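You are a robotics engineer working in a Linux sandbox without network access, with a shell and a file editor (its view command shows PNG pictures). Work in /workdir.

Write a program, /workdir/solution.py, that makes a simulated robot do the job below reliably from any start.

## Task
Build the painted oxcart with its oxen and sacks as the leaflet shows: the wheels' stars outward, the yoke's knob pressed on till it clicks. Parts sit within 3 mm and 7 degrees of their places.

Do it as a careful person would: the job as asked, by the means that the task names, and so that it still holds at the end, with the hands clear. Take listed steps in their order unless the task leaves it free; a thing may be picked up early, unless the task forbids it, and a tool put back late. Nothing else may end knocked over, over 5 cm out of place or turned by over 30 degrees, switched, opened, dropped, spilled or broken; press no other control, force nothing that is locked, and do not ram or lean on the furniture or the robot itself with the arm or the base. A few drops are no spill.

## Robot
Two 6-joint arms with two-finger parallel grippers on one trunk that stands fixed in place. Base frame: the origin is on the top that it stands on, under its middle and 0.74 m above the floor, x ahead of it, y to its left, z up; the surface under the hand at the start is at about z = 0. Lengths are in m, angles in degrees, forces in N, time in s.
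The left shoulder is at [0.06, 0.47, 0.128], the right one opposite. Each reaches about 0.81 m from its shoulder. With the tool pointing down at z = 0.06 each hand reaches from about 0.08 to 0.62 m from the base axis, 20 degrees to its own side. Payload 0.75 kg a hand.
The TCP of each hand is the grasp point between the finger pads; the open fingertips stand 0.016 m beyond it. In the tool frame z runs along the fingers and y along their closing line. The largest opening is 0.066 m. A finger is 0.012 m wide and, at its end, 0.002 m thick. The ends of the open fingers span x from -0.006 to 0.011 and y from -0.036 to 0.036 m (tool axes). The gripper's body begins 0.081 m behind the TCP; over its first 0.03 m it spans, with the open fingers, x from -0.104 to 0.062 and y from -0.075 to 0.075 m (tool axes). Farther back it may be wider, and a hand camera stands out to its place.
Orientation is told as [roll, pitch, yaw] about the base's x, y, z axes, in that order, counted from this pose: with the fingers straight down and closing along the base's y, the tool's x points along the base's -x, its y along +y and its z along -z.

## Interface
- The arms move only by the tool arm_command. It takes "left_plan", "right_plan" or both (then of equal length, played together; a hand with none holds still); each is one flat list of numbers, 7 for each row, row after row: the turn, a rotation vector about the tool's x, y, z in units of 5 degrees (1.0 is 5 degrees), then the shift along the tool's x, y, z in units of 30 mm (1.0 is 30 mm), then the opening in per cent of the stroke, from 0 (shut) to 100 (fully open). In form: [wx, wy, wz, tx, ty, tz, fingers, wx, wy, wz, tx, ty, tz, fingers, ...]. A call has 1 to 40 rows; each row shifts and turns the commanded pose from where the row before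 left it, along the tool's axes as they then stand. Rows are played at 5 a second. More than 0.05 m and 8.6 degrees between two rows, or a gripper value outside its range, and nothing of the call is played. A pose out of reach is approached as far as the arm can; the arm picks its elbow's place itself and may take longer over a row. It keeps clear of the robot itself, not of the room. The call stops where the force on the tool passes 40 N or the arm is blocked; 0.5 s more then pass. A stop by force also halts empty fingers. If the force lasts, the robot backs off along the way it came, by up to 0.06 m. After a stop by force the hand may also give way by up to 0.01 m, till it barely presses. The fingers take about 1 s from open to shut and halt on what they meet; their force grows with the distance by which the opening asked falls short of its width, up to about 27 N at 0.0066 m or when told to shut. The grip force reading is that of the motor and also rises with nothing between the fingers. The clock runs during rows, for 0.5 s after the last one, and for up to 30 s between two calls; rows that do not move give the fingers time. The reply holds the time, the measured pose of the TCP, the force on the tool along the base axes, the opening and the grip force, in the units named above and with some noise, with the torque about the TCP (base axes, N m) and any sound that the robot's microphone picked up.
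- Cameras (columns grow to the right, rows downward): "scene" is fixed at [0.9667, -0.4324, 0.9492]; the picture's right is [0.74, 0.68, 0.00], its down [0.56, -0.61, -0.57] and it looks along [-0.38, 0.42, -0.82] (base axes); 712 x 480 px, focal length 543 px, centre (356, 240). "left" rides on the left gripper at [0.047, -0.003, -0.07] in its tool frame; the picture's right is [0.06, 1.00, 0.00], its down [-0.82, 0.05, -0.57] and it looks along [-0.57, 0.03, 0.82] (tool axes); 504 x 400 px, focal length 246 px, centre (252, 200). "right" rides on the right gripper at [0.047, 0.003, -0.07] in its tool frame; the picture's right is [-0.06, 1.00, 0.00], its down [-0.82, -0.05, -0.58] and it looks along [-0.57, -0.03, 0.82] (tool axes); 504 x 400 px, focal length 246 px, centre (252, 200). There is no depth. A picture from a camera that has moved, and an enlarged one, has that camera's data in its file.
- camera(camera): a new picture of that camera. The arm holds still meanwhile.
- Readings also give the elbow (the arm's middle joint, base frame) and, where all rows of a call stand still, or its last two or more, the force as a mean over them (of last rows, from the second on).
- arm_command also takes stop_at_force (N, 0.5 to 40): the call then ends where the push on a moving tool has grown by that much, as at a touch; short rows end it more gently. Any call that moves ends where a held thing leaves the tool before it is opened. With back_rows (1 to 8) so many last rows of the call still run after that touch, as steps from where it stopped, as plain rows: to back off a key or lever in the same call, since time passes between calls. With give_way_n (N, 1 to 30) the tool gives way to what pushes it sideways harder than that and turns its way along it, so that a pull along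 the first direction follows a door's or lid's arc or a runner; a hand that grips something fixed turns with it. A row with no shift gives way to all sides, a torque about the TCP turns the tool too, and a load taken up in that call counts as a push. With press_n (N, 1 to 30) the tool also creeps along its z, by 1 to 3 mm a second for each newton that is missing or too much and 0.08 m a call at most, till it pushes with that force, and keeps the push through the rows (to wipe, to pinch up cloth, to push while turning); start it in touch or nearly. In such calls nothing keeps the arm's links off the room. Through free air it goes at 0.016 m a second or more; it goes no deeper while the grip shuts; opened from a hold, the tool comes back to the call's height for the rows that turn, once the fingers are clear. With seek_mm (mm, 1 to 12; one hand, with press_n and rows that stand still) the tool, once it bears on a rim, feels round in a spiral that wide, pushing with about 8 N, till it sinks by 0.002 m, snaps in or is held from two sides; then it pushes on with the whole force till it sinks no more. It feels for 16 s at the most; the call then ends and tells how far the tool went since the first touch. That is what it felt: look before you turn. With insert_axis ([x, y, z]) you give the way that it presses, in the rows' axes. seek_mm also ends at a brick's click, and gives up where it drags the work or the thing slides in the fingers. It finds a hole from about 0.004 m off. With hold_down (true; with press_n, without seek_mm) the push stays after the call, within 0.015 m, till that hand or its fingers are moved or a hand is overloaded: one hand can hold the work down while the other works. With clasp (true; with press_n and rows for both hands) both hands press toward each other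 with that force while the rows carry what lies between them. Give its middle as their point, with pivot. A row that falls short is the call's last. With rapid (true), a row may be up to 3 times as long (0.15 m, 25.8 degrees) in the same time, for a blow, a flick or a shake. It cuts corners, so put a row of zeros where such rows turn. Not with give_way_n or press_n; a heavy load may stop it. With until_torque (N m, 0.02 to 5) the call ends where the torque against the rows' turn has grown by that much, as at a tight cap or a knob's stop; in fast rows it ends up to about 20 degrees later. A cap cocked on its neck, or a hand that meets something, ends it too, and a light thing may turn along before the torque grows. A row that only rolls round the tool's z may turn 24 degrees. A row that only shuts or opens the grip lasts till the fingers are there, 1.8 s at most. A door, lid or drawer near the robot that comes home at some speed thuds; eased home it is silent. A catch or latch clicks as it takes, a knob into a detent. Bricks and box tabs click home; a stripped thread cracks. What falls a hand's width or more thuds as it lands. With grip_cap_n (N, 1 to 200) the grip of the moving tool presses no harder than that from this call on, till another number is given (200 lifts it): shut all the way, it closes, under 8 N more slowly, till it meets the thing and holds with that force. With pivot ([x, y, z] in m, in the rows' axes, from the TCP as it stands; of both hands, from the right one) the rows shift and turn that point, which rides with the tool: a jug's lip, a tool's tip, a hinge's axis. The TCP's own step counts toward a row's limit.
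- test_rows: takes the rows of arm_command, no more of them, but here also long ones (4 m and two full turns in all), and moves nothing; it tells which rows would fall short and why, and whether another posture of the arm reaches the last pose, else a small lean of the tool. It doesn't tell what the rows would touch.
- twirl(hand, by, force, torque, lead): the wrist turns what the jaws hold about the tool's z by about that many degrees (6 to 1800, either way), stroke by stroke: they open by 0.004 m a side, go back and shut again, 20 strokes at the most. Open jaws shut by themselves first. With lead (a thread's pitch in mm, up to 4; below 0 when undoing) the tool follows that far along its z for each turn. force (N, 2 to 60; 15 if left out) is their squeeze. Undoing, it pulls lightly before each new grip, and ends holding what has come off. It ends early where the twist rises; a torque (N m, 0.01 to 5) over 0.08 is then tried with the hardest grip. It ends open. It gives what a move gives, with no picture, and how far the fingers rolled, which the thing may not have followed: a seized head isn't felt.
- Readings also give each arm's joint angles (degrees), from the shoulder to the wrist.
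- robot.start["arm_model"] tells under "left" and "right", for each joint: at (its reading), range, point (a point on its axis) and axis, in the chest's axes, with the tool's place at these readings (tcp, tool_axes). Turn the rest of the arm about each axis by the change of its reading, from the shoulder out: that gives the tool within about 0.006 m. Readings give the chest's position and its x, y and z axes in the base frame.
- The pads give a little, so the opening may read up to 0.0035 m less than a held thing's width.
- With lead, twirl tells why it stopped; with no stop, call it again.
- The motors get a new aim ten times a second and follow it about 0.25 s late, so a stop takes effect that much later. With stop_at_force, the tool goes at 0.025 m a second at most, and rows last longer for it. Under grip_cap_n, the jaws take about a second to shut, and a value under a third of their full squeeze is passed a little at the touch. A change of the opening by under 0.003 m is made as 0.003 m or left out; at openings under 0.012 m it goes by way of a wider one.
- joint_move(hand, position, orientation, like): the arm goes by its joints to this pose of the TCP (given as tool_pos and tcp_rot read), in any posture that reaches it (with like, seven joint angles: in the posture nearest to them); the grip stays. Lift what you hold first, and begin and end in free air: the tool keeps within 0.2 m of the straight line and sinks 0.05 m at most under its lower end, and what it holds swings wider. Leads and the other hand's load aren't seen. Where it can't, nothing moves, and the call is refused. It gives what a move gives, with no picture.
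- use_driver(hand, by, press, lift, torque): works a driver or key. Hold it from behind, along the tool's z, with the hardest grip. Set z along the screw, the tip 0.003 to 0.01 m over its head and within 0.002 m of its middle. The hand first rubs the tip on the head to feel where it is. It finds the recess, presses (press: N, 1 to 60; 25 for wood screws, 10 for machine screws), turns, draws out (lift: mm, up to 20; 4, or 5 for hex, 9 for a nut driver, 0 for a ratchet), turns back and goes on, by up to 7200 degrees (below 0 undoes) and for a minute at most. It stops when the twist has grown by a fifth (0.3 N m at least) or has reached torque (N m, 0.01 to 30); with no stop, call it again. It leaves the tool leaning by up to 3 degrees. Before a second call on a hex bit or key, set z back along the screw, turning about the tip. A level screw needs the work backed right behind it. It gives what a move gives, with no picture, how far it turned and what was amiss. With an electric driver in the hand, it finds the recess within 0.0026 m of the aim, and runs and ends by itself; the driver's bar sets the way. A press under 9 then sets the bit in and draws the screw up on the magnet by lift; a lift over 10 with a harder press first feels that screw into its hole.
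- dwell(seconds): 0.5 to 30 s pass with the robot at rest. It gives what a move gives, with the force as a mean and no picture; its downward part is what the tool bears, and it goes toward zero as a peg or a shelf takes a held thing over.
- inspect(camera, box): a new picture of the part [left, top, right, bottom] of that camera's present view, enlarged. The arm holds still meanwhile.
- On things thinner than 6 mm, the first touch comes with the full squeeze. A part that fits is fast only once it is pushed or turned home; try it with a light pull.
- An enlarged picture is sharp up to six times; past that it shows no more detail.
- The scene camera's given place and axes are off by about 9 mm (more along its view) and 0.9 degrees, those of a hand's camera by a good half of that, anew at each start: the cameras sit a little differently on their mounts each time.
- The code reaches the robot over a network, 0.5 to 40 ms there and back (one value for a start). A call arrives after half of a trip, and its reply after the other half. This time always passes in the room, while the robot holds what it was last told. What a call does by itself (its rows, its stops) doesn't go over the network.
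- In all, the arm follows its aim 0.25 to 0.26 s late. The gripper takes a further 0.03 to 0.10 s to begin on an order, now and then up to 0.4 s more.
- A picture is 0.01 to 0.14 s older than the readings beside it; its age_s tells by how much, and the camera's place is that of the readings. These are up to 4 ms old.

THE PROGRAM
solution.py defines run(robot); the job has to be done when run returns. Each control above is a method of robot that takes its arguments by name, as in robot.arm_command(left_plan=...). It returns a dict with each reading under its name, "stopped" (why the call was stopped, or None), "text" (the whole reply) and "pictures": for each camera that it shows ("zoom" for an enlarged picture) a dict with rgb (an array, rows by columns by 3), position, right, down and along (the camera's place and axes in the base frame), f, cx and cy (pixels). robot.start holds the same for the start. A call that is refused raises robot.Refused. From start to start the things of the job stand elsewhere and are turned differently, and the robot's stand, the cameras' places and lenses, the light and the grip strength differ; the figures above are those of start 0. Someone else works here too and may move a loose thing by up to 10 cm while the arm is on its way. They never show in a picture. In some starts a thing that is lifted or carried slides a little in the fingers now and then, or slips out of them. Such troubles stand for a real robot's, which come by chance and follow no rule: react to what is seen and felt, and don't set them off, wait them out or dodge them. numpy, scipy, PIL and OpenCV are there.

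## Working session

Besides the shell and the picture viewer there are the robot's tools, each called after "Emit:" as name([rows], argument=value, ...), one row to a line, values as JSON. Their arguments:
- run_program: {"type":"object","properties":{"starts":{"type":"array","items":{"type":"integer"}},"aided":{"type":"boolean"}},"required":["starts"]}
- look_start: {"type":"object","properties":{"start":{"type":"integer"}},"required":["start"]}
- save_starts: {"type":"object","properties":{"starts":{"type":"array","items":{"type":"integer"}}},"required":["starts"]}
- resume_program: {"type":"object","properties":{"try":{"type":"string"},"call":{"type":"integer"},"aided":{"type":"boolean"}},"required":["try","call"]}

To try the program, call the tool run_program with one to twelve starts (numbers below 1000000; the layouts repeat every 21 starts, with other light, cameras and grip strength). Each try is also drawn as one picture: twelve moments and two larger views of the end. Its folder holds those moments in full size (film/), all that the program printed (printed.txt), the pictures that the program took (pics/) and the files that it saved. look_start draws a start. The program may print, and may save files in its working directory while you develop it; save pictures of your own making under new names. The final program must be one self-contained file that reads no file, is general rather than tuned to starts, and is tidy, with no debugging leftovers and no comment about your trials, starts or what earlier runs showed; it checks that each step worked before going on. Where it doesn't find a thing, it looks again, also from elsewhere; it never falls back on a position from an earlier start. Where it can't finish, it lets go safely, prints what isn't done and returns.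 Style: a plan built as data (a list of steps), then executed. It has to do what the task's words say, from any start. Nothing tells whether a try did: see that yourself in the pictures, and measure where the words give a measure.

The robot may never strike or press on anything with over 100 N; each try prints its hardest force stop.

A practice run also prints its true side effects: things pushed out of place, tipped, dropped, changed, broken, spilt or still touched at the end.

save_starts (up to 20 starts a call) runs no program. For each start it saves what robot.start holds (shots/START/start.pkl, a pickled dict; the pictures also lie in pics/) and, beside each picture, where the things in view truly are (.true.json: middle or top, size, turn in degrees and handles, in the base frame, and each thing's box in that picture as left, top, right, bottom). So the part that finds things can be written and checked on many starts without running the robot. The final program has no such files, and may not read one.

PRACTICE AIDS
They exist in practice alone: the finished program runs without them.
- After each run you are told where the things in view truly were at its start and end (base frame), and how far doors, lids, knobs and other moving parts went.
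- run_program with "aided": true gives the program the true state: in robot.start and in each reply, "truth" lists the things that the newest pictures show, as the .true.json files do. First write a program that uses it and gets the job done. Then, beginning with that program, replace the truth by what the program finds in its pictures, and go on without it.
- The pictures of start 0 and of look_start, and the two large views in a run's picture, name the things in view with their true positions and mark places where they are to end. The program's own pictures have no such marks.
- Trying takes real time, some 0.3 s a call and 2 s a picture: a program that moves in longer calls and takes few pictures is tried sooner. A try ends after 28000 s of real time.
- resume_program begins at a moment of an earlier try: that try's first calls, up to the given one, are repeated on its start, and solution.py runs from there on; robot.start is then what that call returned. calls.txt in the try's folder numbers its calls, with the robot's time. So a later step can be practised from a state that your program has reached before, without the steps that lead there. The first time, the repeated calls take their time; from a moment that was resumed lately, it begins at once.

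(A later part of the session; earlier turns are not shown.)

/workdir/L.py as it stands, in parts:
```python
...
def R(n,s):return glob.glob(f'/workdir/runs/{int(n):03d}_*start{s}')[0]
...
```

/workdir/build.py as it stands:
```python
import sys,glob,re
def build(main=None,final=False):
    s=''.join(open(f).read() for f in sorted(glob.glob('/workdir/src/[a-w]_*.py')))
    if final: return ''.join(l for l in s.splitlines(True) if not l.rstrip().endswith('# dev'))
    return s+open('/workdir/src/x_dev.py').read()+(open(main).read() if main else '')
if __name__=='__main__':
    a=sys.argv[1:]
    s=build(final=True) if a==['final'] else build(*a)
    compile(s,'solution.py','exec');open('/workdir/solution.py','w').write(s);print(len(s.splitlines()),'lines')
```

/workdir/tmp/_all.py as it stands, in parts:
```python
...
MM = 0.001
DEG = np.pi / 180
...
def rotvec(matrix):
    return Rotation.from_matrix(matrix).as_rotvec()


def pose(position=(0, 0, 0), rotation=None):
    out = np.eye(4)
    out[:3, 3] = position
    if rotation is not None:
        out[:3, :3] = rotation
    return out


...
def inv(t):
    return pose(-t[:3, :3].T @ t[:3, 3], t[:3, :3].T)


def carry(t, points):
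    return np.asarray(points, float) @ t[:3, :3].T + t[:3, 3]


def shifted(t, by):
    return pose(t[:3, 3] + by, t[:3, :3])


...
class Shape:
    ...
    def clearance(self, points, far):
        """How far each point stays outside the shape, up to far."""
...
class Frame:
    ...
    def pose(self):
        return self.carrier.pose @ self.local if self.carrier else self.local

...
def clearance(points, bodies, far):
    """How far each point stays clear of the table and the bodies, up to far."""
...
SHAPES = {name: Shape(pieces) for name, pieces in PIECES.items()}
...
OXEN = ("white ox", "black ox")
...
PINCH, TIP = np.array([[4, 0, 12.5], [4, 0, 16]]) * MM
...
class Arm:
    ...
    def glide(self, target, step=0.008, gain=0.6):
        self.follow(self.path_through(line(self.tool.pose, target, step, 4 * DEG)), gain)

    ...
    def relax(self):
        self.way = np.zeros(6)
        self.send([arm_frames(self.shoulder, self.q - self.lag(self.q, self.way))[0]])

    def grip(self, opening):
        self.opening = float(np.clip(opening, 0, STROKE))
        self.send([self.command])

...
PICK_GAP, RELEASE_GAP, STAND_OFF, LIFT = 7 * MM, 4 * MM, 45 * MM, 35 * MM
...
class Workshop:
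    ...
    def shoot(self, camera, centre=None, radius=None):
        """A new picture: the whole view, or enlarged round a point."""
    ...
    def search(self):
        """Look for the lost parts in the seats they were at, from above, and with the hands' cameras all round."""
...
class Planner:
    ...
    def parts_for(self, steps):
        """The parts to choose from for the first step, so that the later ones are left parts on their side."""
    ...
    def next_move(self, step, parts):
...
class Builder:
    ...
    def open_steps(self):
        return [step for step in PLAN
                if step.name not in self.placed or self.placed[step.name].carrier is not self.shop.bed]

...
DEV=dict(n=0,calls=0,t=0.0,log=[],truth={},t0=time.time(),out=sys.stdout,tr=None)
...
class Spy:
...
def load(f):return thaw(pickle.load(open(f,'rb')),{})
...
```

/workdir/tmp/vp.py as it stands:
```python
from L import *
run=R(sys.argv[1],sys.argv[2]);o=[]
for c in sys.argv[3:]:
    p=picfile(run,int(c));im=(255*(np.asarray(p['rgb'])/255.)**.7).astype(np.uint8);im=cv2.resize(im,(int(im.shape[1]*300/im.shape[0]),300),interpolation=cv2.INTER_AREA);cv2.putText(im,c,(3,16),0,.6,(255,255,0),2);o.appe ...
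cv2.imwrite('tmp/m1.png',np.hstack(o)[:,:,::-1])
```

View /workdir/tmp/m1.png

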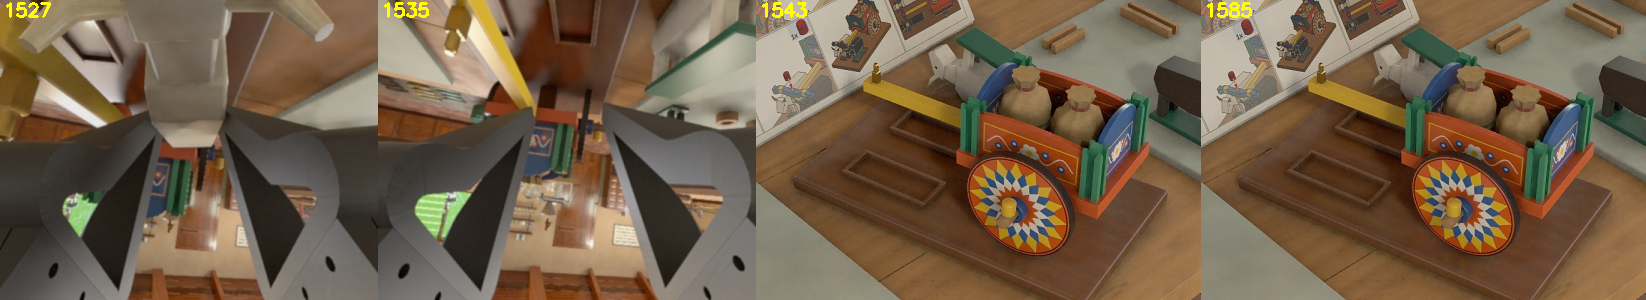

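```bash
cd /workdir; cat > tmp/r5.py <<'E'
from L import *
run=R(41,113)
shop,arm,P,marks,parts,tr=load(f'{run}/look144.pkl');ox=parts[0]
L=inv(shop.bed.pose)@ox.pose;print('ox in bed',L[:3,3]/MM,rotvec(L[:3,:3])/DEG,'pinch',carry(inv(ox.local),PINCH)/MM, 'z',inv(ox.local)[:3,2])
print([t for t in (tr if isinstance(tr,list) else sum(tr.values(),[])) if 'ox' in str(t) and 'oxc' not in str(t)][:3])
for kind in ('white ox','sack','yoke','knob','linchpin','stake','wheel'):
    s=SHAPES[kind];g=np.random.default_rng(0).uniform(s.points.min(0),s.points.max(0),(60000,3));com=g[s.clearance(g,MM)<0].mean(0)
    h=ConvexHull(s.points);out={}
    for eq,tri in zip(h.equations,h.simplices):
        d=-(eq[:3]@com+eq[3]);p=com+d*eq[:3]
        if (h.equations[:,:3]@p+h.equations[:,3]).max()<1e-7:out[tuple(eq[:3].round(2).tolist())]=round(d/MM,1)
    print(kind,com/MM,{k:v for k,v in out.items() if kind in OXEN+('yoke',) or (0<=k[1]<.2 and k[0]>=0)})
E
./py tmp/r5.py; cat tmp/o4.py
```

```text
ox in bed [ 86.41 -40.06  20.65] [ 8.97  3.53 -0.42] pinch [-16.83  -0.03  60.27] z [-0.64  0.01 -0.77]
[{'name': 'white ox', 'centre': [0.346, 0.062, 0.061], 'size': [0.046, 0.124, 0.081], 'yaw': -75.0, 'tilt': 9, 'foot_top_z': [0.014, 0.108]}]
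white ox [-8.78  0.05 43.45] {(-0.09, -1.0, 0.01): np.float64(18.3), (-0.09, 1.0, 0.01): np.float64(18.2), (0.0, 0.0, -1.0): np.float64(43.4), (-0.15, 0.0, 0.99): np.float64(28.6), (-0.98, 0.0, 0.2): np.float64(50.9), (-1.0, -0.0, -0.04): np.float64(50.6), (0.77, 0.0, -0.64): np.float64(53.7), (0.93, 0.0, 0.37): np.float64(67.5)}
sack [ 0.07 -0.08 26.24] {(-0.0, 0.0, 1.0): np.float64(41.4), (0.99, 0.13, 0.0): np.float64(23.6), (0.96, 0.13, 0.26): np.float64(24.3), (-0.0, 0.0, -1.0): np.float64(26.2)}
yoke [0.53 0.01 8.  ] {(1.0, -0.0, -0.0): np.float64(66.5), (0.04, 1.0, -0.0): np.float64(9.4), (0.04, -1.0, -0.0): np.float64(9.4), (-1.0, 0.0, -0.0): np.float64(67.5), (-0.0, -0.86, 0.51): np.float64(10.1), (0.0, 0.0, -1.0): np.float64(8.2), (0.0, 0.0, 1.0): np.float64(8.8), (-0.0, 0.86, 0.51): np.float64(10.1)}
knob [ 0.03 -0.03  7.6 ] {(0.13, 0.16, 0.98): np.float64(8.8), (0.0, 0.0, -1.0): np.float64(7.6), (0.16, 0.13, 0.98): np.float64(8.8), (0.08, 0.19, 0.98): np.float64(8.8), (0.99, 0.13, 0.0): np.float64(7.6), (0.21, 0.03, 0.98): np.float64(8.8), (0.19, 0.08, 0.98): np.float64(8.8), (0.0, -0.0, 1.0): np.float64(8.9)}
linchpin [ 0.03 -0.03 19.73] {(-0.0, 0.0, -1.0): np.float64(19.7), (0.99, 0.13, 0.0): np.float64(6.1), (0.63, 0.08, 0.77): np.float64(8.6), (0.0, 0.0, 1.0): np.float64(9.8)}
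stake [ 0.05 -0.04 21.06] {(-0.0, -0.0, 1.0): np.float64(30.7), (1.0, -0.0, -0.0): np.float64(8.0), (-0.0, -0.0, -1.0): np.float64(32.5)}
wheel [ 0.08 -0.17  0.38] {(1.0, 0.05, -0.0): np.float64(50.8), (0.99, 0.15, -0.0): np.float64(50.8), (-0.0, 0.0, 1.0): np.float64(12.4), (-0.0, 0.0, -1.0): np.float64(4.4)}
import glob,re,sys
for d in sorted(glob.glob('runs/03[89]_*')):
    cur=None;o=[]
    for l in open(d+'/out.txt'):
        if 'STEP' in l:cur=re.search(r'STEP PUT (\w+) ox  ([LR])',l);tr=[]
        if m:=re.search(r'look(\d+)',l):lk=m[1];sh=l.split()[-1]
        if cur and ' try ' in l:tr.append(l.split()[4]+'/'+l.rsplit('[',1)[1].split()[0])
        if cur and 'left at' in l:o.append(f"{cur[1][0]}{lk} {' '.join(tr)} "+re.sub(r'(\.\d)\d',r'\1',re.sub(' +',' ',l.split('left at')[1].strip())))
    print(d[5:].replace('_start',':'),' | '.join(o))
```

```bash
cd /workdir; sed -n 1527,1536p runs/041_start113/calls.txt | cut -c1-200; cat tmp/r2.py; grep -E "track|lost|TROUBLE" runs/041_start113/out.txt | head -12 | cut -c1-150; cat > tmp/r6.py <<'E'
from L import *
shop,b=load(R(41,113)+'/at1503.pkl')
step=b.open_steps()[0];m=b.planner.next_move(step,b.planner.parts_for(b.open_steps()));print(m.put.way_out,shop.bed.pose[:3,:3].T@m.put.way_out,m.put.opening)
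E
./py tmp/r6.py
```

```text
1527 1536.0 s camera
1528 1536.0 s inspect
1529 1538.3 s arm_command
1530 1539.7 s arm_command
1531 1540.9 s arm_command
1532 1542.2 s arm_command
1533 1543.8 s arm_command
1534 1543.8 s inspect
1535 1543.9 s camera
1536 1543.9 s inspect
def run(robot):
    shop,b=resumed(robot,'/workdir/runs/017_start4/at2002.pkl')
    DEV['from']=12
    for a in b.arms:a.clicked=False
    b.build()
    print([s.name for s in b.open_steps()])
    print(''.join(l[:90].rstrip()+'\n' for l in open('out.txt') if 'touch' not in l)[-2500:])
[16 16] track leaflet [0.8 0.8 0.8] [-0.02 -3.07  1.55]
[139 173] track leaflet [0.85 0.85 0.85] [-0.05  0.13 -0.62]
[141 174] track leaflet [0.54 0.83 0.82] [-0.02 -1.76 -9.02]
[143 176] track leaflet [0.54 0.84 0.84] [-0.07 -1.61 -9.23]
[145 178] track leaflet [0.57 0.87] [ -0.17  -1.1  -11.17]
[147 179] track leaflet [0.57 0.86] [-0.02 -1.87 -9.37]
[149 180] track leaflet [0.53 0.87] [ -0.17  -1.4  -10.88]
[151 182] track leaflet [0.58 0.87] [-0.12 -1.41 -9.81]
[153 183] track leaflet [0.56 0.86] [ -0.15  -1.36 -10.41]
[155 184] track leaflet [0.57 0.88] [ -0.12  -1.58 -10.01]
[157 185] track leaflet [0.61 0.88] [-0.08 -1.14 -6.89]
[173 204] track leaflet [0.83 0.83 0.83] [ 0.01 -0.11  0.06]
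[-0.38 -0.03  0.93] [ 0.37 -0.07  0.93] 0.0363
```

```bash
cd /workdir; cat > tmp/r7.py <<'E'
def run(robot):
    robot=Spy(robot);shop,arm,P,marks,parts,tr=load('/workdir/runs/041_start113/look144.pkl');shop.robot=robot
    for a in shop.arms.values():a.robot=robot
    ox=parts[0];c=ox.middle
    def snap(w):
        shop.shoot('scene',c,.09);shop.shoot('right')
        print(w,(arm.tool.pose[:3,3]/MM),[(t['centre'],t['yaw'],t.get('tilt')) for v in ([DEV['truth']] if isinstance(DEV['truth'],list) else DEV['truth'].values()) for t in v if t['name']=='white ox'][:1])
    way=np.array([-0.38,-0.03,0.93])*STAND_OFF
    arm.relax();snap('relax');arm.grip(0.0363);snap('open');start=arm.tool.pose
    for share in (0.2,0.35,0.5,0.7,1):
        arm.glide(shifted(start,way*share),5*MM);snap(share)
E
python3 build.py tmp/r7.py
```

```text
2556 lines
```

Emit:
resume_program(try="041_start113", call=1528, aided=true)

```text
start 113: the program ran to its end; ended at 1545 s after 21 calls; force stops 0; side effects: none; picture: runs/042_start113/film.png
truly, at the start (base frame, m): oxcart bed middle [0.435, 0.067, 0.056], turned -91.0 degrees; oxcart wheel middle [0.369, -0.356, 0.061], turned -93.0 degrees; linchpin middle [0.456, -0.323, 0.025], turned 123.0 degrees; grooved stake middle [0.473, -0.292, 0.045], turned 90.0 degrees; grooved stake middle [0.473, -0.232, 0.045], turned 90.0 degrees; cart side middle [0.368, -0.283, 0.034], turned -180.0 degrees; cart gate middle [0.327, -0.183, 0.04], turned 90.0 degrees; toy coffee sack middle [0.408, -0.21, 0.044], turned 103.0 degrees; white ox middle [0.504, -0.117, 0.05], turned 31.0 degrees; oxcart wheel middle [0.364, 0.459, 0.061], turned -87.0 degrees; linchpin middle [0.415, 0.495, 0.015], turned -20.0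 degrees; grooved stake middle [0.47, 0.397, 0.045], turned 91.0 degrees; grooved stake middle [0.471, 0.337, 0.045], turned 91.0 degrees; cart side middle [0.365, 0.385, 0.034], turned -179.0 degrees; cart gate middle [0.327, 0.285, 0.04], turned 91.0 degrees; toy coffee sack middle [0.419, 0.215, 0.044], turned -59.0 degrees
truly, at the end (base frame, m): oxcart bed middle [0.446, 0.042, 0.056], turned -74.0 degrees; oxcart wheel middle [0.535, 0.001, 0.069], turned -165.0 degrees; linchpin middle [0.54, -0.015, 0.074], turned 72.0 degrees; grooved stake middle [0.585, 0.038, 0.112], turned 106.0 degrees; grooved stake middle [0.473, 0.007, 0.112], turned 106.0 degrees; cart side middle [0.528, 0.022, 0.116], turned 15.0 degrees; cart gate middle [0.462, 0.045, 0.122], turned 106.0 degrees; toy coffee sack middle [0.49, 0.052, 0.126], turned -71.0 degrees; white ox middle [0.349, 0.063, 0.059], turned -74.0 degrees; oxcart wheel middle [0.501, 0.123, 0.069], turned 16.0 degrees; linchpin middle [0.497, 0.139, 0.074], turned -79.0 degrees; grooved stake middle [0.451, 0.084, 0.112], turned 16.0 degrees; grooved stake middle [0.563, 0.116, 0.112], turned 16.0 degrees; cart side middle [0.507, 0.099, 0.116], turned 16.0 degrees; cart gate middle [0.574, 0.076, 0.122], turned -74.0 degrees; toy coffee sack middle [0.541, 0.066, 0.126], turned -14.0 degrees
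relax [360.73  69.74  94.57] [([0.346, 0.061, 0.062], -75.0, 9)]
open [360.93  69.74  94.87] [([0.349, 0.063, 0.059], -75.0, 12)]
0.2 [357.61  69.84 103.72] [([0.349, 0.063, 0.059], -75.0, 12)]
0.35 [355.25  68.9  109.81] [([0.348, 0.066, 0.059], -74.0, 16)]
0.5 [352.35  68.19 114.3 ] [([0.349, 0.063, 0.059], -74.0, 12)]
0.7 [348.96  67.44 122.58] [([0.349, 0.063, 0.059], -74.0, 12)]
1 [343.66  68.31 135.82] [([0.349, 0.063, 0.059], -74.0, 12)]
```

```bash
cd /workdir; ls runs/042_start113/pics/*.png | tail -15; cat > tmp/v9.py <<'E'
from L import *
fs=sorted(glob.glob('runs/042_start113/pics/*zoom*.png'))[-7:]
o=[(255*(cv2.imread(f)[40:440,140:560]/255.)**.6).astype(np.uint8) for f in [fs[i] for i in (0,1,3,6)]]
cv2.imwrite('tmp/m1.png',np.hstack(o))
E
./py tmp/v9.py
```

```text
runs/042_start113/pics/1589_zoom.png
runs/042_start113/pics/1591_zoom.png
runs/042_start113/pics/1592_right.png
runs/042_start113/pics/1594_zoom.png
runs/042_start113/pics/1595_right.png
runs/042_start113/pics/1597_zoom.png
runs/042_start113/pics/1598_right.png
runs/042_start113/pics/1600_zoom.png
runs/042_start113/pics/1601_right.png
runs/042_start113/pics/1603_zoom.png
runs/042_start113/pics/1604_right.png
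runs/042_start113/pics/1606_zoom.png
runs/042_start113/pics/1607_right.png
runs/042_start113/pics/1609_zoom.png
runs/042_start113/pics/1610_right.png
```

View /workdir/tmp/m1.png

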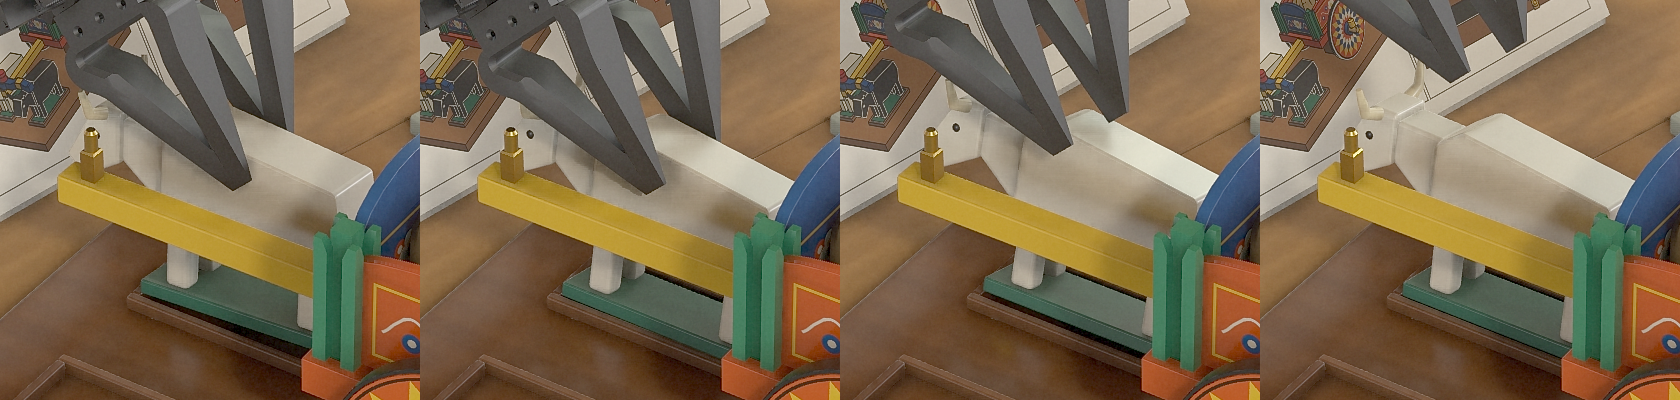

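```bash
cd /workdir; sed -i "s/runs\/03\[89\]_\*/runs\/0[34][189]_*/" tmp/o4.py; python3 tmp/o4.py | grep -v "^031" | cut -c1-260
```

```text
038:23 w154 0.33/1. [-0.4 0.2 -0.0 -0.8 -0.8 -0.3] | b161 1.91/1. [-0.1 0.2 -0.2 1.7 1. 1.5]
038:25 w150 2.29/1. [11.6 0.6 -0.7 -1. 1.4 2.9] | w165 0.54/1. [-0.3 -0.4 -0.0 -0.5 0.4 0.2] | b172 0.49/-1. [ 1.0 0.1 -0.2 1.4 1.5 0.2]
038:27 w142 5.07/1. 0.59/1. [-0.6 0.2 -0.0 -0.7 0.2 -0.6] | b156 0.08/-1. [-0.0 0.1 -0.3 0.6 1.1 0.4]
038:35 w147 2.68/1. [10.9 -2.7 -0.9 1.0 0.7 5.1 ] | w155 0.58/-1. [-0.6 -1.5 -0.4 -0.1 -0.7 1.0] | b170 1.9/-1. [ 0.4 -0.2 -0.4 0.0 -0.4 0.0]
038:37 w156 1.59/1. [-0.4 -0.8 -0.4 1.9 -1.4 1.6] | b170 0.42/1. [ 0.4 0.0 0.1 -0.8 -0.0 -1.3]
038:38 w137 1.31/1. [-0.5 0.6 -0.5 -0.9 0.1 -0.0] | b144 0.93/1. [-0.2 0.1 -0.0 0.8 0.3 2. ]
038:40 w156 2.09/1. [-0.5 -0.6 0.5 0.7 -1.1 1.6] | b170 1.14/1. [ 0.6 0.4 -0.0 -1.0 -0.1 -0.4]
038:41 w145 0.56/1. [-1.7 0.0 0.1 -0.9 -1.4 -0.3] | b158 -0.17/-1. [-11.8 0.4 -1.1 -0.4 -1.5 2.6] | b166 0.23/-1. [-0.2 0.1 -0.5 0.6 0.6 1.0]
038:45 w187 1.19/1. [-1.6 1.1 -0.6 -1.5 -1.2 -0.1] | b201 1.18/1. [1.0 0.1 0.0 0.7 1.6 0.0]
038:47 w160 0.87/1. [-1.1 0.3 -0.4 -0.4 -1.0 -0.2] | b175 1.53/1. [ 0.1 -0.4 0.5 0.4 -0.2 -0.3]
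038:50 w145 0.88/-1. [-0.1 -1.3 -0.5 0.0 0.0 0.7] | b160 -0.01/1. [-0.4 -0.1 0.4 -0.6 -1.0 -0.6]
038:55 
039:42 w169 0.33/1. [-0.2 0.9 0.0 -1.1 0.9 -0.5] | b176 0.88/-1. [-0.3 0.2 0.1 -0.1 0.6 0.4]
039:43 w153 2.76/1. [-0.5 -0.4 -0.1 0.3 -0.7 1.8] | b162 0.19/-1. [ 1.3 0.3 0.0 -1.5 0.3 -0.3]
039:49 w141 1.28/1. [-0.5 0.1 -0.2 -0.4 0.6 0.1] | b155 0.52/1. [-0.0 4.4 -0.2 -0.6 1.5 3.5 ]
039:51 w154 1.11/1. [-0.4 0.0 0.0 -0.6 -0.0 -0.0] | b175 0.87/1. [ 0.2 4.1 -0.8 -2.4 -0.3 1.5]
039:52 w155 2.79/1. [-2.5 0.3 -0.2 -0.7 -2.0 0.8] | b169 0.49/1. [ 0.9 -0.2 0.1 1.6 1.7 0.1]
039:53 w168 2.52/1. [11.0 -0.8 -0.6 0.8 -0.3 4.0] | w176 1.51/-1. [10.9 0.5 1.1 0.8 -0.3 3.4] | w192 0.45/-1. [-0.6 -0.3 0.3 -0.7 -0.6 -0.0] | b209 0.17/1. [-0.0 -0.0 -0.1 -0.3 -0.8 -1.0]
039:54 w142 1.43/1. [-1.4 0.0 -0.1 -0.9 -0.7 0.6] | b149 0.61/1. [ 0.0 0.5 -0.4 -0.9 -0.0 0.7]
039:57 w149 0.6/1. [-1.1 0.0 0.3 -0.6 -0.3 -0.2] | b164 -1.08/-1. [-0.0 0.4 -0.3 0.0 -0.2 1.2]
039:60 w143 0.59/1. [-0.5 0.2 -0.3 -1.0 0.1 -0.3] | b157 1.3/1. [-0.2 0.0 0.2 1.0 0.8 1.0]
039:66 w145 1.09/-1. [-0.2 0.3 -0.3 -1.1 0.3 0.3] | b159 2.14/-1. [-0.1 0.3 -1.2 -0.9 -1.0 -0.3]
039:74 w159 0.8/-1. [-0.1 4.3 0.4 -3.0 0.9 1.6] | w182 0.5/1. [-1.6 -0.0 0.0 -1.0 -0.9 -0.5] | b206 -1.39/-1. [-11.7 0.2 -0.9 -0.5 -1.9 1.7] | b214 -0.59/-1. [ 0.4 0.0 -0.9 -0.8 -0.4 -1.6]
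039:76 w149 -0.03/-1. [ 0.3 -1.1 -0.8 0.4 0.1 0.3] | b163 -1.52/-1. [ 0.0 0.2 0.4 0.2 0.1 -0.7]
041:100 w142 2.0/1. [-0.9 0.6 0.3 0.2 -0.8 1.2] | b156 -0.11/-1. [ 1.1 -0.0 0.0 -0.1 0.2 0.3]
041:103 w168 0.4/1. [-1.1 0.6 -0.1 -0.9 -0.9 -1.0] | b182 0.99/-1. [-0.0 0.1 -0.7 0.7 -0.3 0.2]
041:104 w139 2.49/1. [-0.3 0.0 0.4 -0.4 -0.7 0.9] | b155 5.25/1. 0.75/1. [ 0.9 -0.3 0.0 -0.9 0.4 -0.5]
041:108 w164 1.08/1. [-0.6 0.3 -0.3 -1.0 0.3 -0.1] | b171 0.98/-1. [-12.1 0.8 -0.8 -1.5 -2.8 1.6] | b181 7.91/-1. 1.82/-1. [-0.1 0.3 -0.5 0.3 0.2 0.9 ]
041:110 w141 0.43/-1. [-0.0 -0.7 -0.4 -1.4 -1.2 2.5] | b158 4.71/-1. -0.2/-1. [-1.0 0.2 0.4 -1.2 -1.8 -0.3]
041:112 w142 1.06/1. [-1.3 0.2 -0.3 -1.0 -0.9 -0.2] | b156 0.68/1. [-0.0 0.0 -0.2 -0.0 0.9 0.6]
041:113 
041:114 w147 1.12/-1. [-1.9 0.0 0.0 0.2 -0.9 -0.1] | b161 0.37/-1. [-0.0 0.4 -0.1 -0.4 -0.2 0.0]
041:116 w155 0.61/-1. [-1.3 0.0 0.7 -1.4 -1.0 -0.5] | b169 0.92/-1. [-0.0 0.4 -0.4 -1.0 -1.7 -1.6]
041:118 w157 -0.03/-1. [-1.5 -0.2 0.3 -0.7 -0.6 1.7] | b164 2.19/-1. [-0.5 -1.7 0.5 0.6 -0.4 0.4]
041:119 w136 0.81/1. [-0.3 -0.9 -0.7 -1.2 -0.8 1.8] | b151 1.89/-1. [-1.0 -0.0 0.0 0.0 -2.1 -0.6]
041:120 w169 0.77/-1. [-0.2 -0.2 -0.1 0.4 0.8 -0.0] | b176 0.85/1. [ 0.0 0.0 0.0 0.4 -0.1 0.4]
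```

```bash
cd /workdir; ./T 41 100 103 104 108 110 112 114 116 118 119 120 | sed 's/<p[a-z ]*>//g; s/<[0-9]* L[0-9]* ! sack[^>]*>//g; s/<[0-9]* L[0-9]* HEARD None[^>]*snap[^>]*>//g; s/  */ /g' | cut -c1-240
```

```text
== 041_start100 <213 L21 ! lost sack> 
1363 L131 PUT white ox STOP white ox R 3.53: 0.3 => 0d 1.4 0.1 0.9
1475 L145 PUT black ox STOP black ox L 7.0: 0.3 => 0d 1.2 -0.8 0.8
1584 L159 PUT yoke R 5.98: -0.1 => 1d -0.2 0.1 -0.3
1653 L166 PUT knob L 0.98: 2.3 => 1d 0.2 -0.3 2.0
1700 L171 PRESS knob right 1.29 529.2: <1718 L173 ! pressed 4 True [0.03 0.75 -0.32] [-5.1 -3.8 12.5]> <1775 L176 end 3329.39>
== 041_start103 <96 L10 ! lost linchpin> <306 L23 ! lost white ox> 
639 L52 PUT right linchpin R 0.54: 0.9 => 4d -0.5 0.6 2.7
706 L60 PUT right linchpin R 2.72: 17.4 14.9 10.9 <783 L66 TROUBLE the linchpin has shifted in the fingers, which would be in the way>
790 L66 PUT right linchpin STOP linchpin R 7.52: -0.3 => 4d 0.9 1.1 -0.6
1755 L154 GET white ox STOP white ox R 21.58: <1755 L154 TROUBLE the right arm has no clear way>
1763 L154 GET white ox STOP white ox R 24.59: <1763 L154 TROUBLE the right arm has no clear way>
1771 L154 GET white ox STOP white ox R 27.58: <1771 L154 TROUBLE the right arm has no clear way>
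1802 L157 PUT white ox STOP white ox R 11.81: 1.9 => 1d -0.2 -2.6 1.1
1919 L171 PUT black ox STOP black ox L 3.53: 0.3 => 1d -1.0 0.8 -0.6
1970 L178 PUT black ox L 0.31: 1.0 => 1d 0.7 -0.3 0.2 
2064 L186 PUT yoke R 6.86: 11.3 0.5 => 0d -0.4 -0.4 0.0
2153 L194 PUT knob L 2.34: 1.9 => 3d 0.5 0.6 2.1
2200 L199 PRESS knob right 1.27 531.0: <2218 L201 ! pressed 4 True [-0.13 0.35 -1.78] [-8.5 -8.2 10.9]> 
2343 L213 PUT rear sack R 3.35: 0.1 -0.1 => 0d -1.9 -1.5 -0.1 <2418 L221 end 4638.36>
== 041_start104 
1280 L128 PUT white ox STOP white ox R 8.13: 1.2 => 1d 2.8 -0.3 1.0
1394 L142 PUT black ox STOP black ox L 6.02: 0.5 => 1d -0.3 -2.2 -0.1
1443 L149 PUT black ox L 2.71: 5.2 0.8 => 1d -0.9 0.4 -0.6 
1562 L159 PUT yoke R 5.38: 0.4 => 1d 0.6 -0.0 0.1
1628 L166 PUT knob STOP knob L 3.19: 0.0 => 0d 0.4 -1.1 -1.6
1681 L173 PUT knob STOP knob L 12.41: -0.0 => 3d -0.5 -1.9 -1.9
1738 L180 PUT knob L 8.0: 1.9 => 0d -0.8 0.4 2.3
1781 L185 PRESS knob right 1.27 529.92: <1807 L187 ! pressed 12 True [0.06 1.12 -2.32] [-8.3 -6.8 33.2]> 
1930 L199 PUT rear sack R 3.44: -0.3 => 0d -0.2 0.9 0.2 <1991 L205 end 4242.08>
== 041_start108
141 L21 PUT left wheel HAND L 9.5:
167 L24 PUT left wheel STOP black ox R 8.93: 2.0 => 1d -2.3 -2.3 1.2 
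305 L34 PUT left wheel STOP black ox L 3.44: 0.4 => 1d -0.2 -0.7 0.2 
639 L66 PUT right linchpin R 0.58: 15.6 0.7 => 3d -0.7 1.1 2.5
1501 L144 PUT rear sack R 0.68: 0.5 -0.4 -0.4 => 0d 0.0 1.1 -0.1
1584 L153 PUT white ox STOP white ox R 5.61: 0.1 => 1d 0.7 -0.4 0.2
1697 L167 PUT black ox L 1.36: 1.0 => 12d -1.5 -2.8 1.7
1857 L184 PUT yoke R 4.2: -0.8 => 0d -0.1 0.0 -0.1
1922 L191 PUT knob L 1.51: 1.4 => 2d -0.7 0.3 2.0
1966 L196 PRESS knob left 1.28 531.69: <1985 L198 ! pressed 5 True [-0.39 -0.61 -1.57] [-0.1 -0.1 15.1]> 
2102 L210 PUT rear sack L 2.18: 1.3 1.4 => 0d 0.5 0.2 1.0 <2181 L217 end 4504.3>
== 041_start110 
405 L40 PUT left linchpin R 2.39: 2.4 => 4d 0.7 -0.3 2.3
478 L47 PUT right linchpin L 1.38: 16.6 15.7 1.7 => 3d 0.7 -0.5 2.6
666 L64 PUT front right stake L 0.33: 10.9 -0.3 => 1d 0.1 -0.0 -0.2 
861 L80 PUT rear right stake L 2.71: 10.5 12.2 1.3 => 1d -0.4 0.1 -0.2
1150 L105 PUT front gate L 1.09: -0.7 => 1d -1.0 0.8 0.9 <1227 L111 ! blocked>
1408 L129 PUT rear sack R 1.41: 0.2 => 0d -0.5 -0.8 -0.4 
1497 L137 PUT white ox R 1.25: 0.4 => 1d -1.5 -1.2 2.5 
1584 L145 PUT black ox STOP black ox L 5.11: -0.4 => 1d -0.0 0.1 -1.1
1816 L173 PRESS knob left 1.1 524.28: <1845 L175 ! pressed 15 True [0.91 -1.49 -1.45] [-6.3 4.3 31.8]> 
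1903 L180 PUT front sack R 4.38: 0.3 => 0d 0.3 -0.4 0.2
1967 L187 PUT rear sack R 4.13: 1.0 1.2 0.6 => 0d -1.5 -1.8 -0.2
2062 L197 PUT rear sack R 4.99: 0.5 => 0d -0.8 -0.8 0.2 <2127 L203 end 4646.57>
== 041_start112 <113 L17 ! lost knob> 
1123 L109 PUT rear gate L 0.38: 1.0 => 1d -1.9 -2.3 0.2
1441 L145 PUT black ox STOP black ox L 4.72: 0.2 => 2d -2.2 -0.5 -1.5
1642 L167 PUT knob L 2.77: 1.3 => 2d 0.1 0.8 2.5
1683 L172 PRESS knob right 1.29 536.89: <1705 L174 ! pressed 8 True [-0.04 1.09 -1.67] [0.9 3.1 23.5]> <1763 L177 end 3385.32>
== 041_start114 
941 L91 PUT right side R 0.44: 1.7 => 3d -1.4 -2.1 2.1
1255 L122 PUT front sack L 4.04: -0.0 => 0d 0.2 -0.0 0.4
1386 L136 PUT white ox STOP white ox R 7.38: 0.1 => 0d 0.2 -0.2 0.2
1500 L150 PUT black ox STOP black ox L 8.3: 0.1 => 0d -0.3 0.6 -0.1
1550 L157 PUT black ox L 4.75: 0.4 => 0d -0.5 -0.3 0.0
1614 L164 PUT yoke STOP yoke R 17.82: 0.3 => 0d -0.6 -0.4 -0.0 
1688 L172 PUT yoke R 6.2: 1.4 => 1d -0.1 -0.7 -0.8
1761 L179 PUT knob L 5.96: 1.8 => 2d 0.7 0.4 1.8
1814 L184 PRESS knob right 1.34 536.62: <1832 L186 ! pressed 4 True [0.34 0.11 -1.13] [-3.1 -2. 10.8]> <1895 L189 end 3904.06>
== 041_start116 
596 L52 PUT right linchpin R 0.73: 0.7 => 4d 0.5 1.3 2.1
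980 L87 PUT left side L 0.4: 0.7 => 1d 0.8 0.5 1.0 
1384 L127 PUT rear sack R 0.83: 0.2 0.1 0.1 => 0d 0.5 -0.7 -0.1
1462 L136 PUT white ox STOP yoke R 4.09: 0.4 => 0d -0.1 0.5 0.5 <1512 L141 ! blocked>
1538 L144 PUT white ox STOP white ox R 8.04: 1.3 => 0d -0.5 0.3 1.4
1651 L158 PUT black ox STOP black ox L 6.97: -0.1 => 1d -0.3 1.1 -0.4
1757 L172 PUT yoke STOP yoke R 10.99: 0.5 => 1d 0.4 -0.4 0.4
1870 L186 PUT knob L 4.29: 3.0 => 2d 0.7 -0.1 1.8
1913 L191 PRESS knob right 1.65 551.08: <1930 L193 ! pressed 3 True [0.67 0.01 -1.22] [-5. -4.2 11.2]> 
2129 L214 PUT rear sack L 4.35: 1.8 => 0d -0.5 0.1 1.6 <2246 L222 ! blocked> <2254 L222 end 4664.72>
== 041_start118 
796 L71 PUT rear left stake R 2.04: 0.6 => 0d -0.2 0.6 0.7 
907 L79 PUT rear right stake L 4.37: 2.2 => 1d -0.3 0.0 1.1 
1180 L103 PUT front gate L 1.5: 0.5 => 1d -0.4 -0.2 0.8 
1418 L125 GET rear sack R 2.48: <1420 L125 ! journey miss 8.09 3.19 [0.21 -0.08 -0.26 -1.98 -0.21 1.95] [-0.29 -0.34 1>
1445 L128 PUT rear sack R 1.93: 0.4 -0.6 1.6 1.8 => 0d 0.3 -1.6 0.8
1554 L138 PUT rear sack L 4.83: 0.5 0.3 => 0d -1.5 -0.1 0.2
1629 L146 PUT white ox STOP white ox R 4.33: 1.1 => 1d -0.9 0.3 1.5
1948 L180 PRESS knob left 0.18 537.5: <1970 L182 ! pressed 8 True [-0.8 -0.52 -1.3 ] [-2.1 3.4 19.7]> 
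2023 L187 PUT front sack L 4.04: 0.7 0.7 => 1d -1.6 -0.1 0.2
2097 L195 PUT front sack R 4.31: 0.3 => 0d 0.6 -1.2 -0.5 <2189 L202 end 4656.43>
== 041_start119 
967 L91 PUT right side L 4.1: 2.1 => 1d -1.2 -0.6 2.5
1053 L99 PUT front gate L 0.86: -0.2 => 2d -0.5 1.2 -0.3 
1288 L120 GET rear sack R 1.66: <1294 L121 ! lost sack> <1294 L121 TROUBLE the sack isn't where it should be>
1404 L132 PUT white ox R 0.87: 0.8 => 1d -1.3 -0.9 1.9 
1489 L140 PUT black ox STOP black ox L 5.21: 0.1 => 1d 0.5 0.5 -1.3
1538 L147 PUT black ox R 0.68: 1.9 => 1d 0.0 -2.2 -0.6
1668 L161 PUT knob L 2.09: <1673 L162 TROUBLE the knob can't be set in from this grip>
1677 L162 PUT knob STOP knob L 7.23: 1.6 => 4d 2.9 -5.0 -2.5
1799 L175 PRESS knob right 1.13 463.53: <1830 L177 ! pressed 17 True [0.25 0.91 -1.12] [5.4 -0.4 36.6]> <1893 L180 end 3775.2>
== 041_start120 
301 L32 PUT right wheel R 0.41: 0.7 => 0d -0.1 -2.5 0.2
444 L47 PUT right linchpin R 1.61: 16.0 4.4 => 2d 0.3 -1.0 3.8
523 L56 PUT right linchpin R 3.59: 4.4 0.1 => 3d 0.6 0.5 2.0
1241 L124 PUT front sack L 0.71: 0.2 0.2 0.6 0.4 => 0d -1.1 0.6 -0.1
1437 L145 GET white ox R 8.48: <1454 L147 TROUBLE the jaws didn't get hold of the white ox> <1461 L147 ! lost white ox> <1473 L147 ! journey miss 15.49 2.09 [-0.68 1.12 0.21 -0.39 0.56 0.21] [0.65 -0.31 0.5>
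1500 L151 PUT white ox HAND R 19.8:
1522 L154 PUT white ox HAND L 14.83:
1547 L157 PUT white ox R 4.79: <1552 L158 TROUBLE the white ox has shifted in the fingers, which would be in the way>
1556 L158 PUT white ox STOP white ox R 8.85: 2.5 => 1d 0.0 0.9 0.9
1675 L172 PUT black ox L 0.87: <1676 L172 ! journey miss 15.41 1.83 [0.27 -0.34 -1.61 0.2 0.14 0.47] [0.14 0.21 -0.4 > 0.8 => 0d 0.5 -0.1 0.4 
1847 L188 PUT knob L 1.92: 2.0 => 3d 0.3 0.4 2.3
1895 L193 PRESS knob right 1.29 536.62: <1912 L195 ! pressed 3 True [0.24 0.66 -0.67] [-13.4 -9.3 9.8]> 
1966 L200 PUT rear sack L 2.07: 0.0 0.6 0.6 => 0d -0.0 -1.5 1.0 <2048 L208 end 4075.89>
```

```bash
cd /workdir; ./G 41 120 1437 1475 | cut -c1-170; grep -E "^14(4[0-9]|5[0-6]) " runs/041_start120/trace.txt | cut -c1-130; ./PU 41 114 | cut -c1-170;  ./G 41 119 1288 1312 | cut -c1-170; ./py tmp/vp.py 41 120 1441 1446 1445 1461
```

```text
[1437 1296] STEP GET white ox R 8.48 z [ 0.27 0.25 -0.93] x [ 0.96 -0. 0.28]
[1441 1312] look146 right dtool [-0.27 0.12 0.09 -0.9 1.49 0.57] share 0.71 0.89 white ox 0.85/0.88
[1446 1315] look147 right dtool [ 0.17 -0.08 -0.05 0.11 -0.09 -0.32] share 0.62 0.89 white ox 0.93/0.86
[1453 1322] grasp miss [2.54 3.22 2.36] width 0.0 27.0
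[1454 1324] TROUBLE the jaws didn't get hold of the white ox
[1461 1328] ! lost white ox
[1472 1336] spot white ox scene 0.86
[1473 1348] ! journey miss 15.49 2.09 [-0.68 1.12 0.21 -0.39 0.56 0.21] [ 0.65 -0.31 0.57 0.03 -0.54 -0.16]
[1475 1348] look148 right dtool [-0.18 0.07 0.03 -0.7 -0.73 -0.43] share 0.92 0.9
1442 right [ 559.46 -152.28  107.18] [ 37.25  47.26 -47.87 -19.37  77.92 -96.61] w 0.0548 0.1 F [-5.4, -4.4, 2.1] b [ 0.03  0.17  
1443 right [ 562.69 -156.41   92.75] [ 36.7   47.54 -45.67 -19.36  75.53 -96.38] w 0.0548 0.0 F [4.3, 4.2, 5.7] b [ 0.09  0.2  -0.
1447 right [ 565.44 -157.17   82.63] [ 36.51  48.79 -46.19 -19.42  75.22 -96.48] w 0.055 0.5 F [-19.2, -10.5, 1.2] b [ 0.11 -0.08 
1448 right [ 567.88 -155.33   80.24] [ 36.51  49.33 -46.69 -19.43  74.71 -96.67] w 0.0552 0.7 F [-19.0, -8.6, 4.4] b [ 0.15 -0.27 
1449 right [ 568.95 -154.62   79.16] [ 36.5   49.69 -47.15 -19.41  74.71 -96.54] w 0.0552 1.8 F [-18.5, -7.6, 5.3] b [ 0.28 -0.49 
1450 right [ 569.33 -154.75   78.62] [ 36.65  49.71 -46.96 -20.05  74.5  -95.97] w 0.0556 2.7 F [-15.8, -8.6, 3.6] b [ 0.4  -0.57 
1451 right [ 569.88 -153.92   77.97] [ 36.46  49.76 -47.03 -19.31  74.21 -96.34] w 0.0552 1.2 F [0.9, 6.4, 9.0] b [ 0.58 -0.64  0.
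1452 right [ 569.8  -154.4    78.17] [ 36.43  49.85 -47.28 -19.3   74.53 -96.5 ] w 0.0556 2.9 F [-18.2, -6.6, 4.4] b [ 0.69 -0.69 
1453 right [ 572.64 -155.61   90.72] [ 36.41  49.18 -48.09 -20.    75.02 -96.34] w 0.0 21.4 F [-12.1, -2.6, 13.5] b [ 0.78 -0.7   
1454 right [ 577.03 -166.2    94.46] [ 35.62  48.89 -48.14 -20.79  75.58 -96.66] w 0.055 0.8 F [-6.9, -0.3, 21.9] b [ 0.78 -0.7   
1455 right [ 579.2  -174.26   93.62] [ 34.95  48.97 -48.18 -20.96  76.19 -96.69] w 0.0548 0.2 F [-16.9, -10.3, -4.2] b [ 0.78 -0.7
1456 right [ 565.13 -174.42  134.35] [ 35.9   45.56 -49.57 -21.2   81.42 -96.88] w 0.0548 0.1 F [2.8, 1.9, -5.4] b [ 0.78 -0.7   0
[1288 1224] STEP GET rear sack R 1.66 z [ 0.26 0.59 -0.77] x [0.31 0.7 0.64]
[1294 1247] catch up [ 13. -23. -69. -61. -62. -88. -61. -62. -57. -64. -52. -73. -106. -103. -85. -48.]
[1294 1247] look121 right dtool [-0.05 0.09 0.27 0.32 0.15 -0.72] share 0.84 0.87 sack 0.00/0.17
[1294 1247] ! lost sack
[1294 1247] TROUBLE the sack isn't where it should be
[1305 1258] spot sack scene 0.4
[1308 1266] look122 right dtool [ 0.14 -0.08 0.16 0.14 -0.49 -0.01] share 0.77 0.84
[1310 1266] confirmed sack [34.35 0.57 33.65 0.57]awk: fatal: cannot open file `runs/41_*start114/out.txt' for reading: No such file or directory
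```

View /workdir/tmp/m1.png

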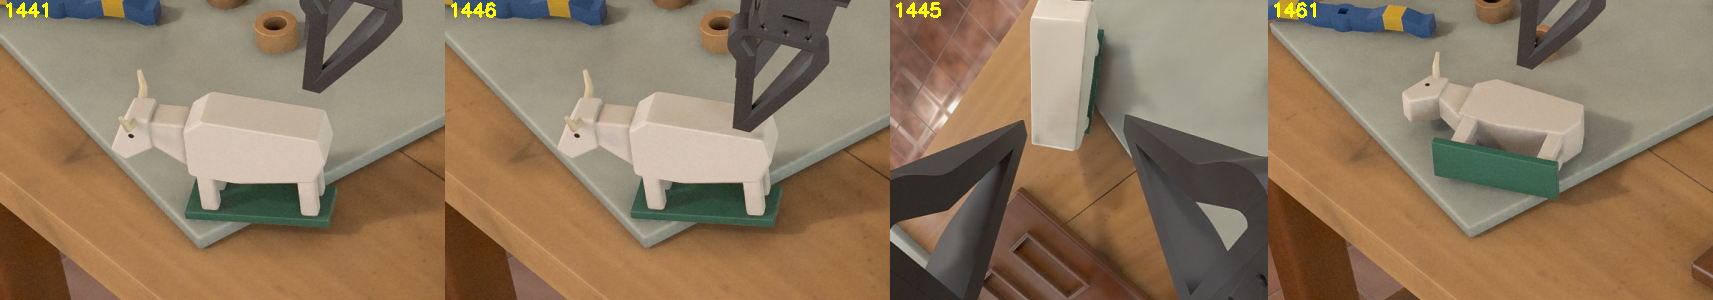

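```bash
cd /workdir; python3 - <<'E'
import glob,re,math
r=[]
for d in glob.glob('runs/0[34][189]_*'):
    if d[5:8]=='031':continue
    for l in open(d+'/out.txt'):
        if 'STEP' in l:st=' '.join(l.split()[3:9])
        if m:=re.search(r'\[(\d+) .*grasp miss \[(.*?)\] width (\S+) (\S+)',l):
            v=[float(x) for x in m[2].split()];r.append((round(math.hypot(*v),1),v,m[3],m[4],d[5:],m[1],st))
r.sort(reverse=True);print(len(r),r[len(r)//2][0],r[len(r)//10][0])
for x in r[:22]:print(*x)
E
./PU 041 114 | cut -c1-170; ./G 41 103 1745 1790 STEP | cut -c1-170
```

```text
854 0.8 1.4
9.7 [-4.54, -2.75, 8.08] 0.0 27.0 039_start49 1391 GET white ox R 5.07 z
7.7 [-3.83, -0.09, 6.66] 4.0 4.6 038_start47 1060 GET right side L 2.88 z
4.7 [2.54, 3.22, 2.36] 0.0 27.0 041_start120 1453 GET white ox R 8.48 z
4.6 [3.15, 1.36, 3.09] 20.1 22.0 041_start100 1293 GET rear sack L 1.61 z
4.3 [3.63, -0.7, 2.13] 22.2 22.0 041_start114 1247 GET front sack L 1.29 z
4.3 [-1.88, -2.39, -3.09] 27.2 27.0 039_start49 1435 GET white ox R 7.12 z
4.1 [-2.96, 2.75, 0.74] 12.2 13.0 039_start54 1548 GET yoke R 6.0 z [
4.0 [2.93, -0.71, 2.61] 27.1 27.0 041_start118 1745 GET black ox L 4.38 z
3.7 [3.15, 0.38, -1.95] 27.0 27.0 039_start53 1658 GET white ox STOP white ox
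3.7 [-1.01, -2.32, 2.74] 27.3 27.0 039_start52 1666 GET black ox STOP black ox
3.6 [3.5, 0.44, 0.59] 27.0 27.0 041_start103 1795 GET white ox STOP white ox
3.6 [2.21, 0.33, 2.82] 7.3 8.0 039_start49 242 GET left wheel L 0.28 z
3.6 [-2.57, -0.84, -2.35] 21.1 22.0 039_start66 1919 GET rear sack R 0.91 z
3.4 [2.53, 0.66, 2.15] 15.1 16.0 041_start103 1094 GET rear left stake L 0.26
3.4 [-2.91, -0.11, -1.73] 14.4 15.3 039_start76 1814 GET knob L 0.63 z [
3.0 [2.68, 0.07, 1.42] 27.3 27.0 041_start113 1496 GET white ox R 2.3 z
3.0 [-1.44, 2.06, -1.63] 12.0 13.0 041_start120 1758 GET yoke R 5.15 z [
2.9 [-1.57, -0.24, -2.45] 27.2 27.0 038_start27 1444 GET white ox R 2.67 z
2.8 [0.82, -2.01, -1.83] 15.0 16.0 041_start110 844 GET rear right stake L 3.29
2.8 [0.39, -1.26, 2.46] 14.4 15.3 038_start35 1801 GET knob STOP knob L 6.92
2.8 [-0.75, 2.73, -0.09] 14.9 15.3 038_start47 1907 GET knob L 0.2 z [
2.7 [-0.4, 0.54, 2.57] 15.2 16.0 041_start120 745 GET rear left stake L 0.26
[122 140] ! push leaflet left [-65. 212. 80.5] [ -8.59 -74.51 0. ] 32.36 [ -> -0.57 -9.48 -73.71]
[152 169] ! push leaflet left [-14. 90. 28.] [-25. 0.14 0.01] 29.48 [-0. -> 2.91 -29.03 -69.86]
[174 189] ! push bed left [-6. 30. 78.] [-59.92 3.01 -0. ] 17.54 [-0.16 -0.8 -> 8.55 -54.41 9.35]
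[204 222] ! push bed right [-69. -72. 57.] [-11.94 -1.2 -0. ] 12.56 [-0.02 -> 6.27 -61.38 4.19]
[1642 1577] ! push bed left [-15. 88. 10.] [ 0.7 -11.98 -0.01] 7.55 [-0.08 -> 4.21 -60.46 -8.85]
[1861 1891] ! push leaflet right [-105. -212. 148.5] [-12.79 73.9 -0. ] 4 -> 1.93 -49.58 2.03]
[1755 1567] STEP GET white ox STOP white ox R 21.58 z [-0.17 -0.97 -0.17] x [ 0.03 0.17 -0.98]
[1763 1567] STEP GET white ox STOP white ox R 24.59 z [-0.17 -0.97 -0.17] x [ 0.03 0.17 -0.98]
[1771 1567] STEP GET white ox STOP white ox R 27.58 z [-0.17 -0.97 -0.17] x [ 0.03 0.17 -0.98]
[1779 1567] STEP GET white ox STOP white ox R 30.43 z [-0.17 -0.97 -0.17] x [ 0.03 0.17 -0.98]
```

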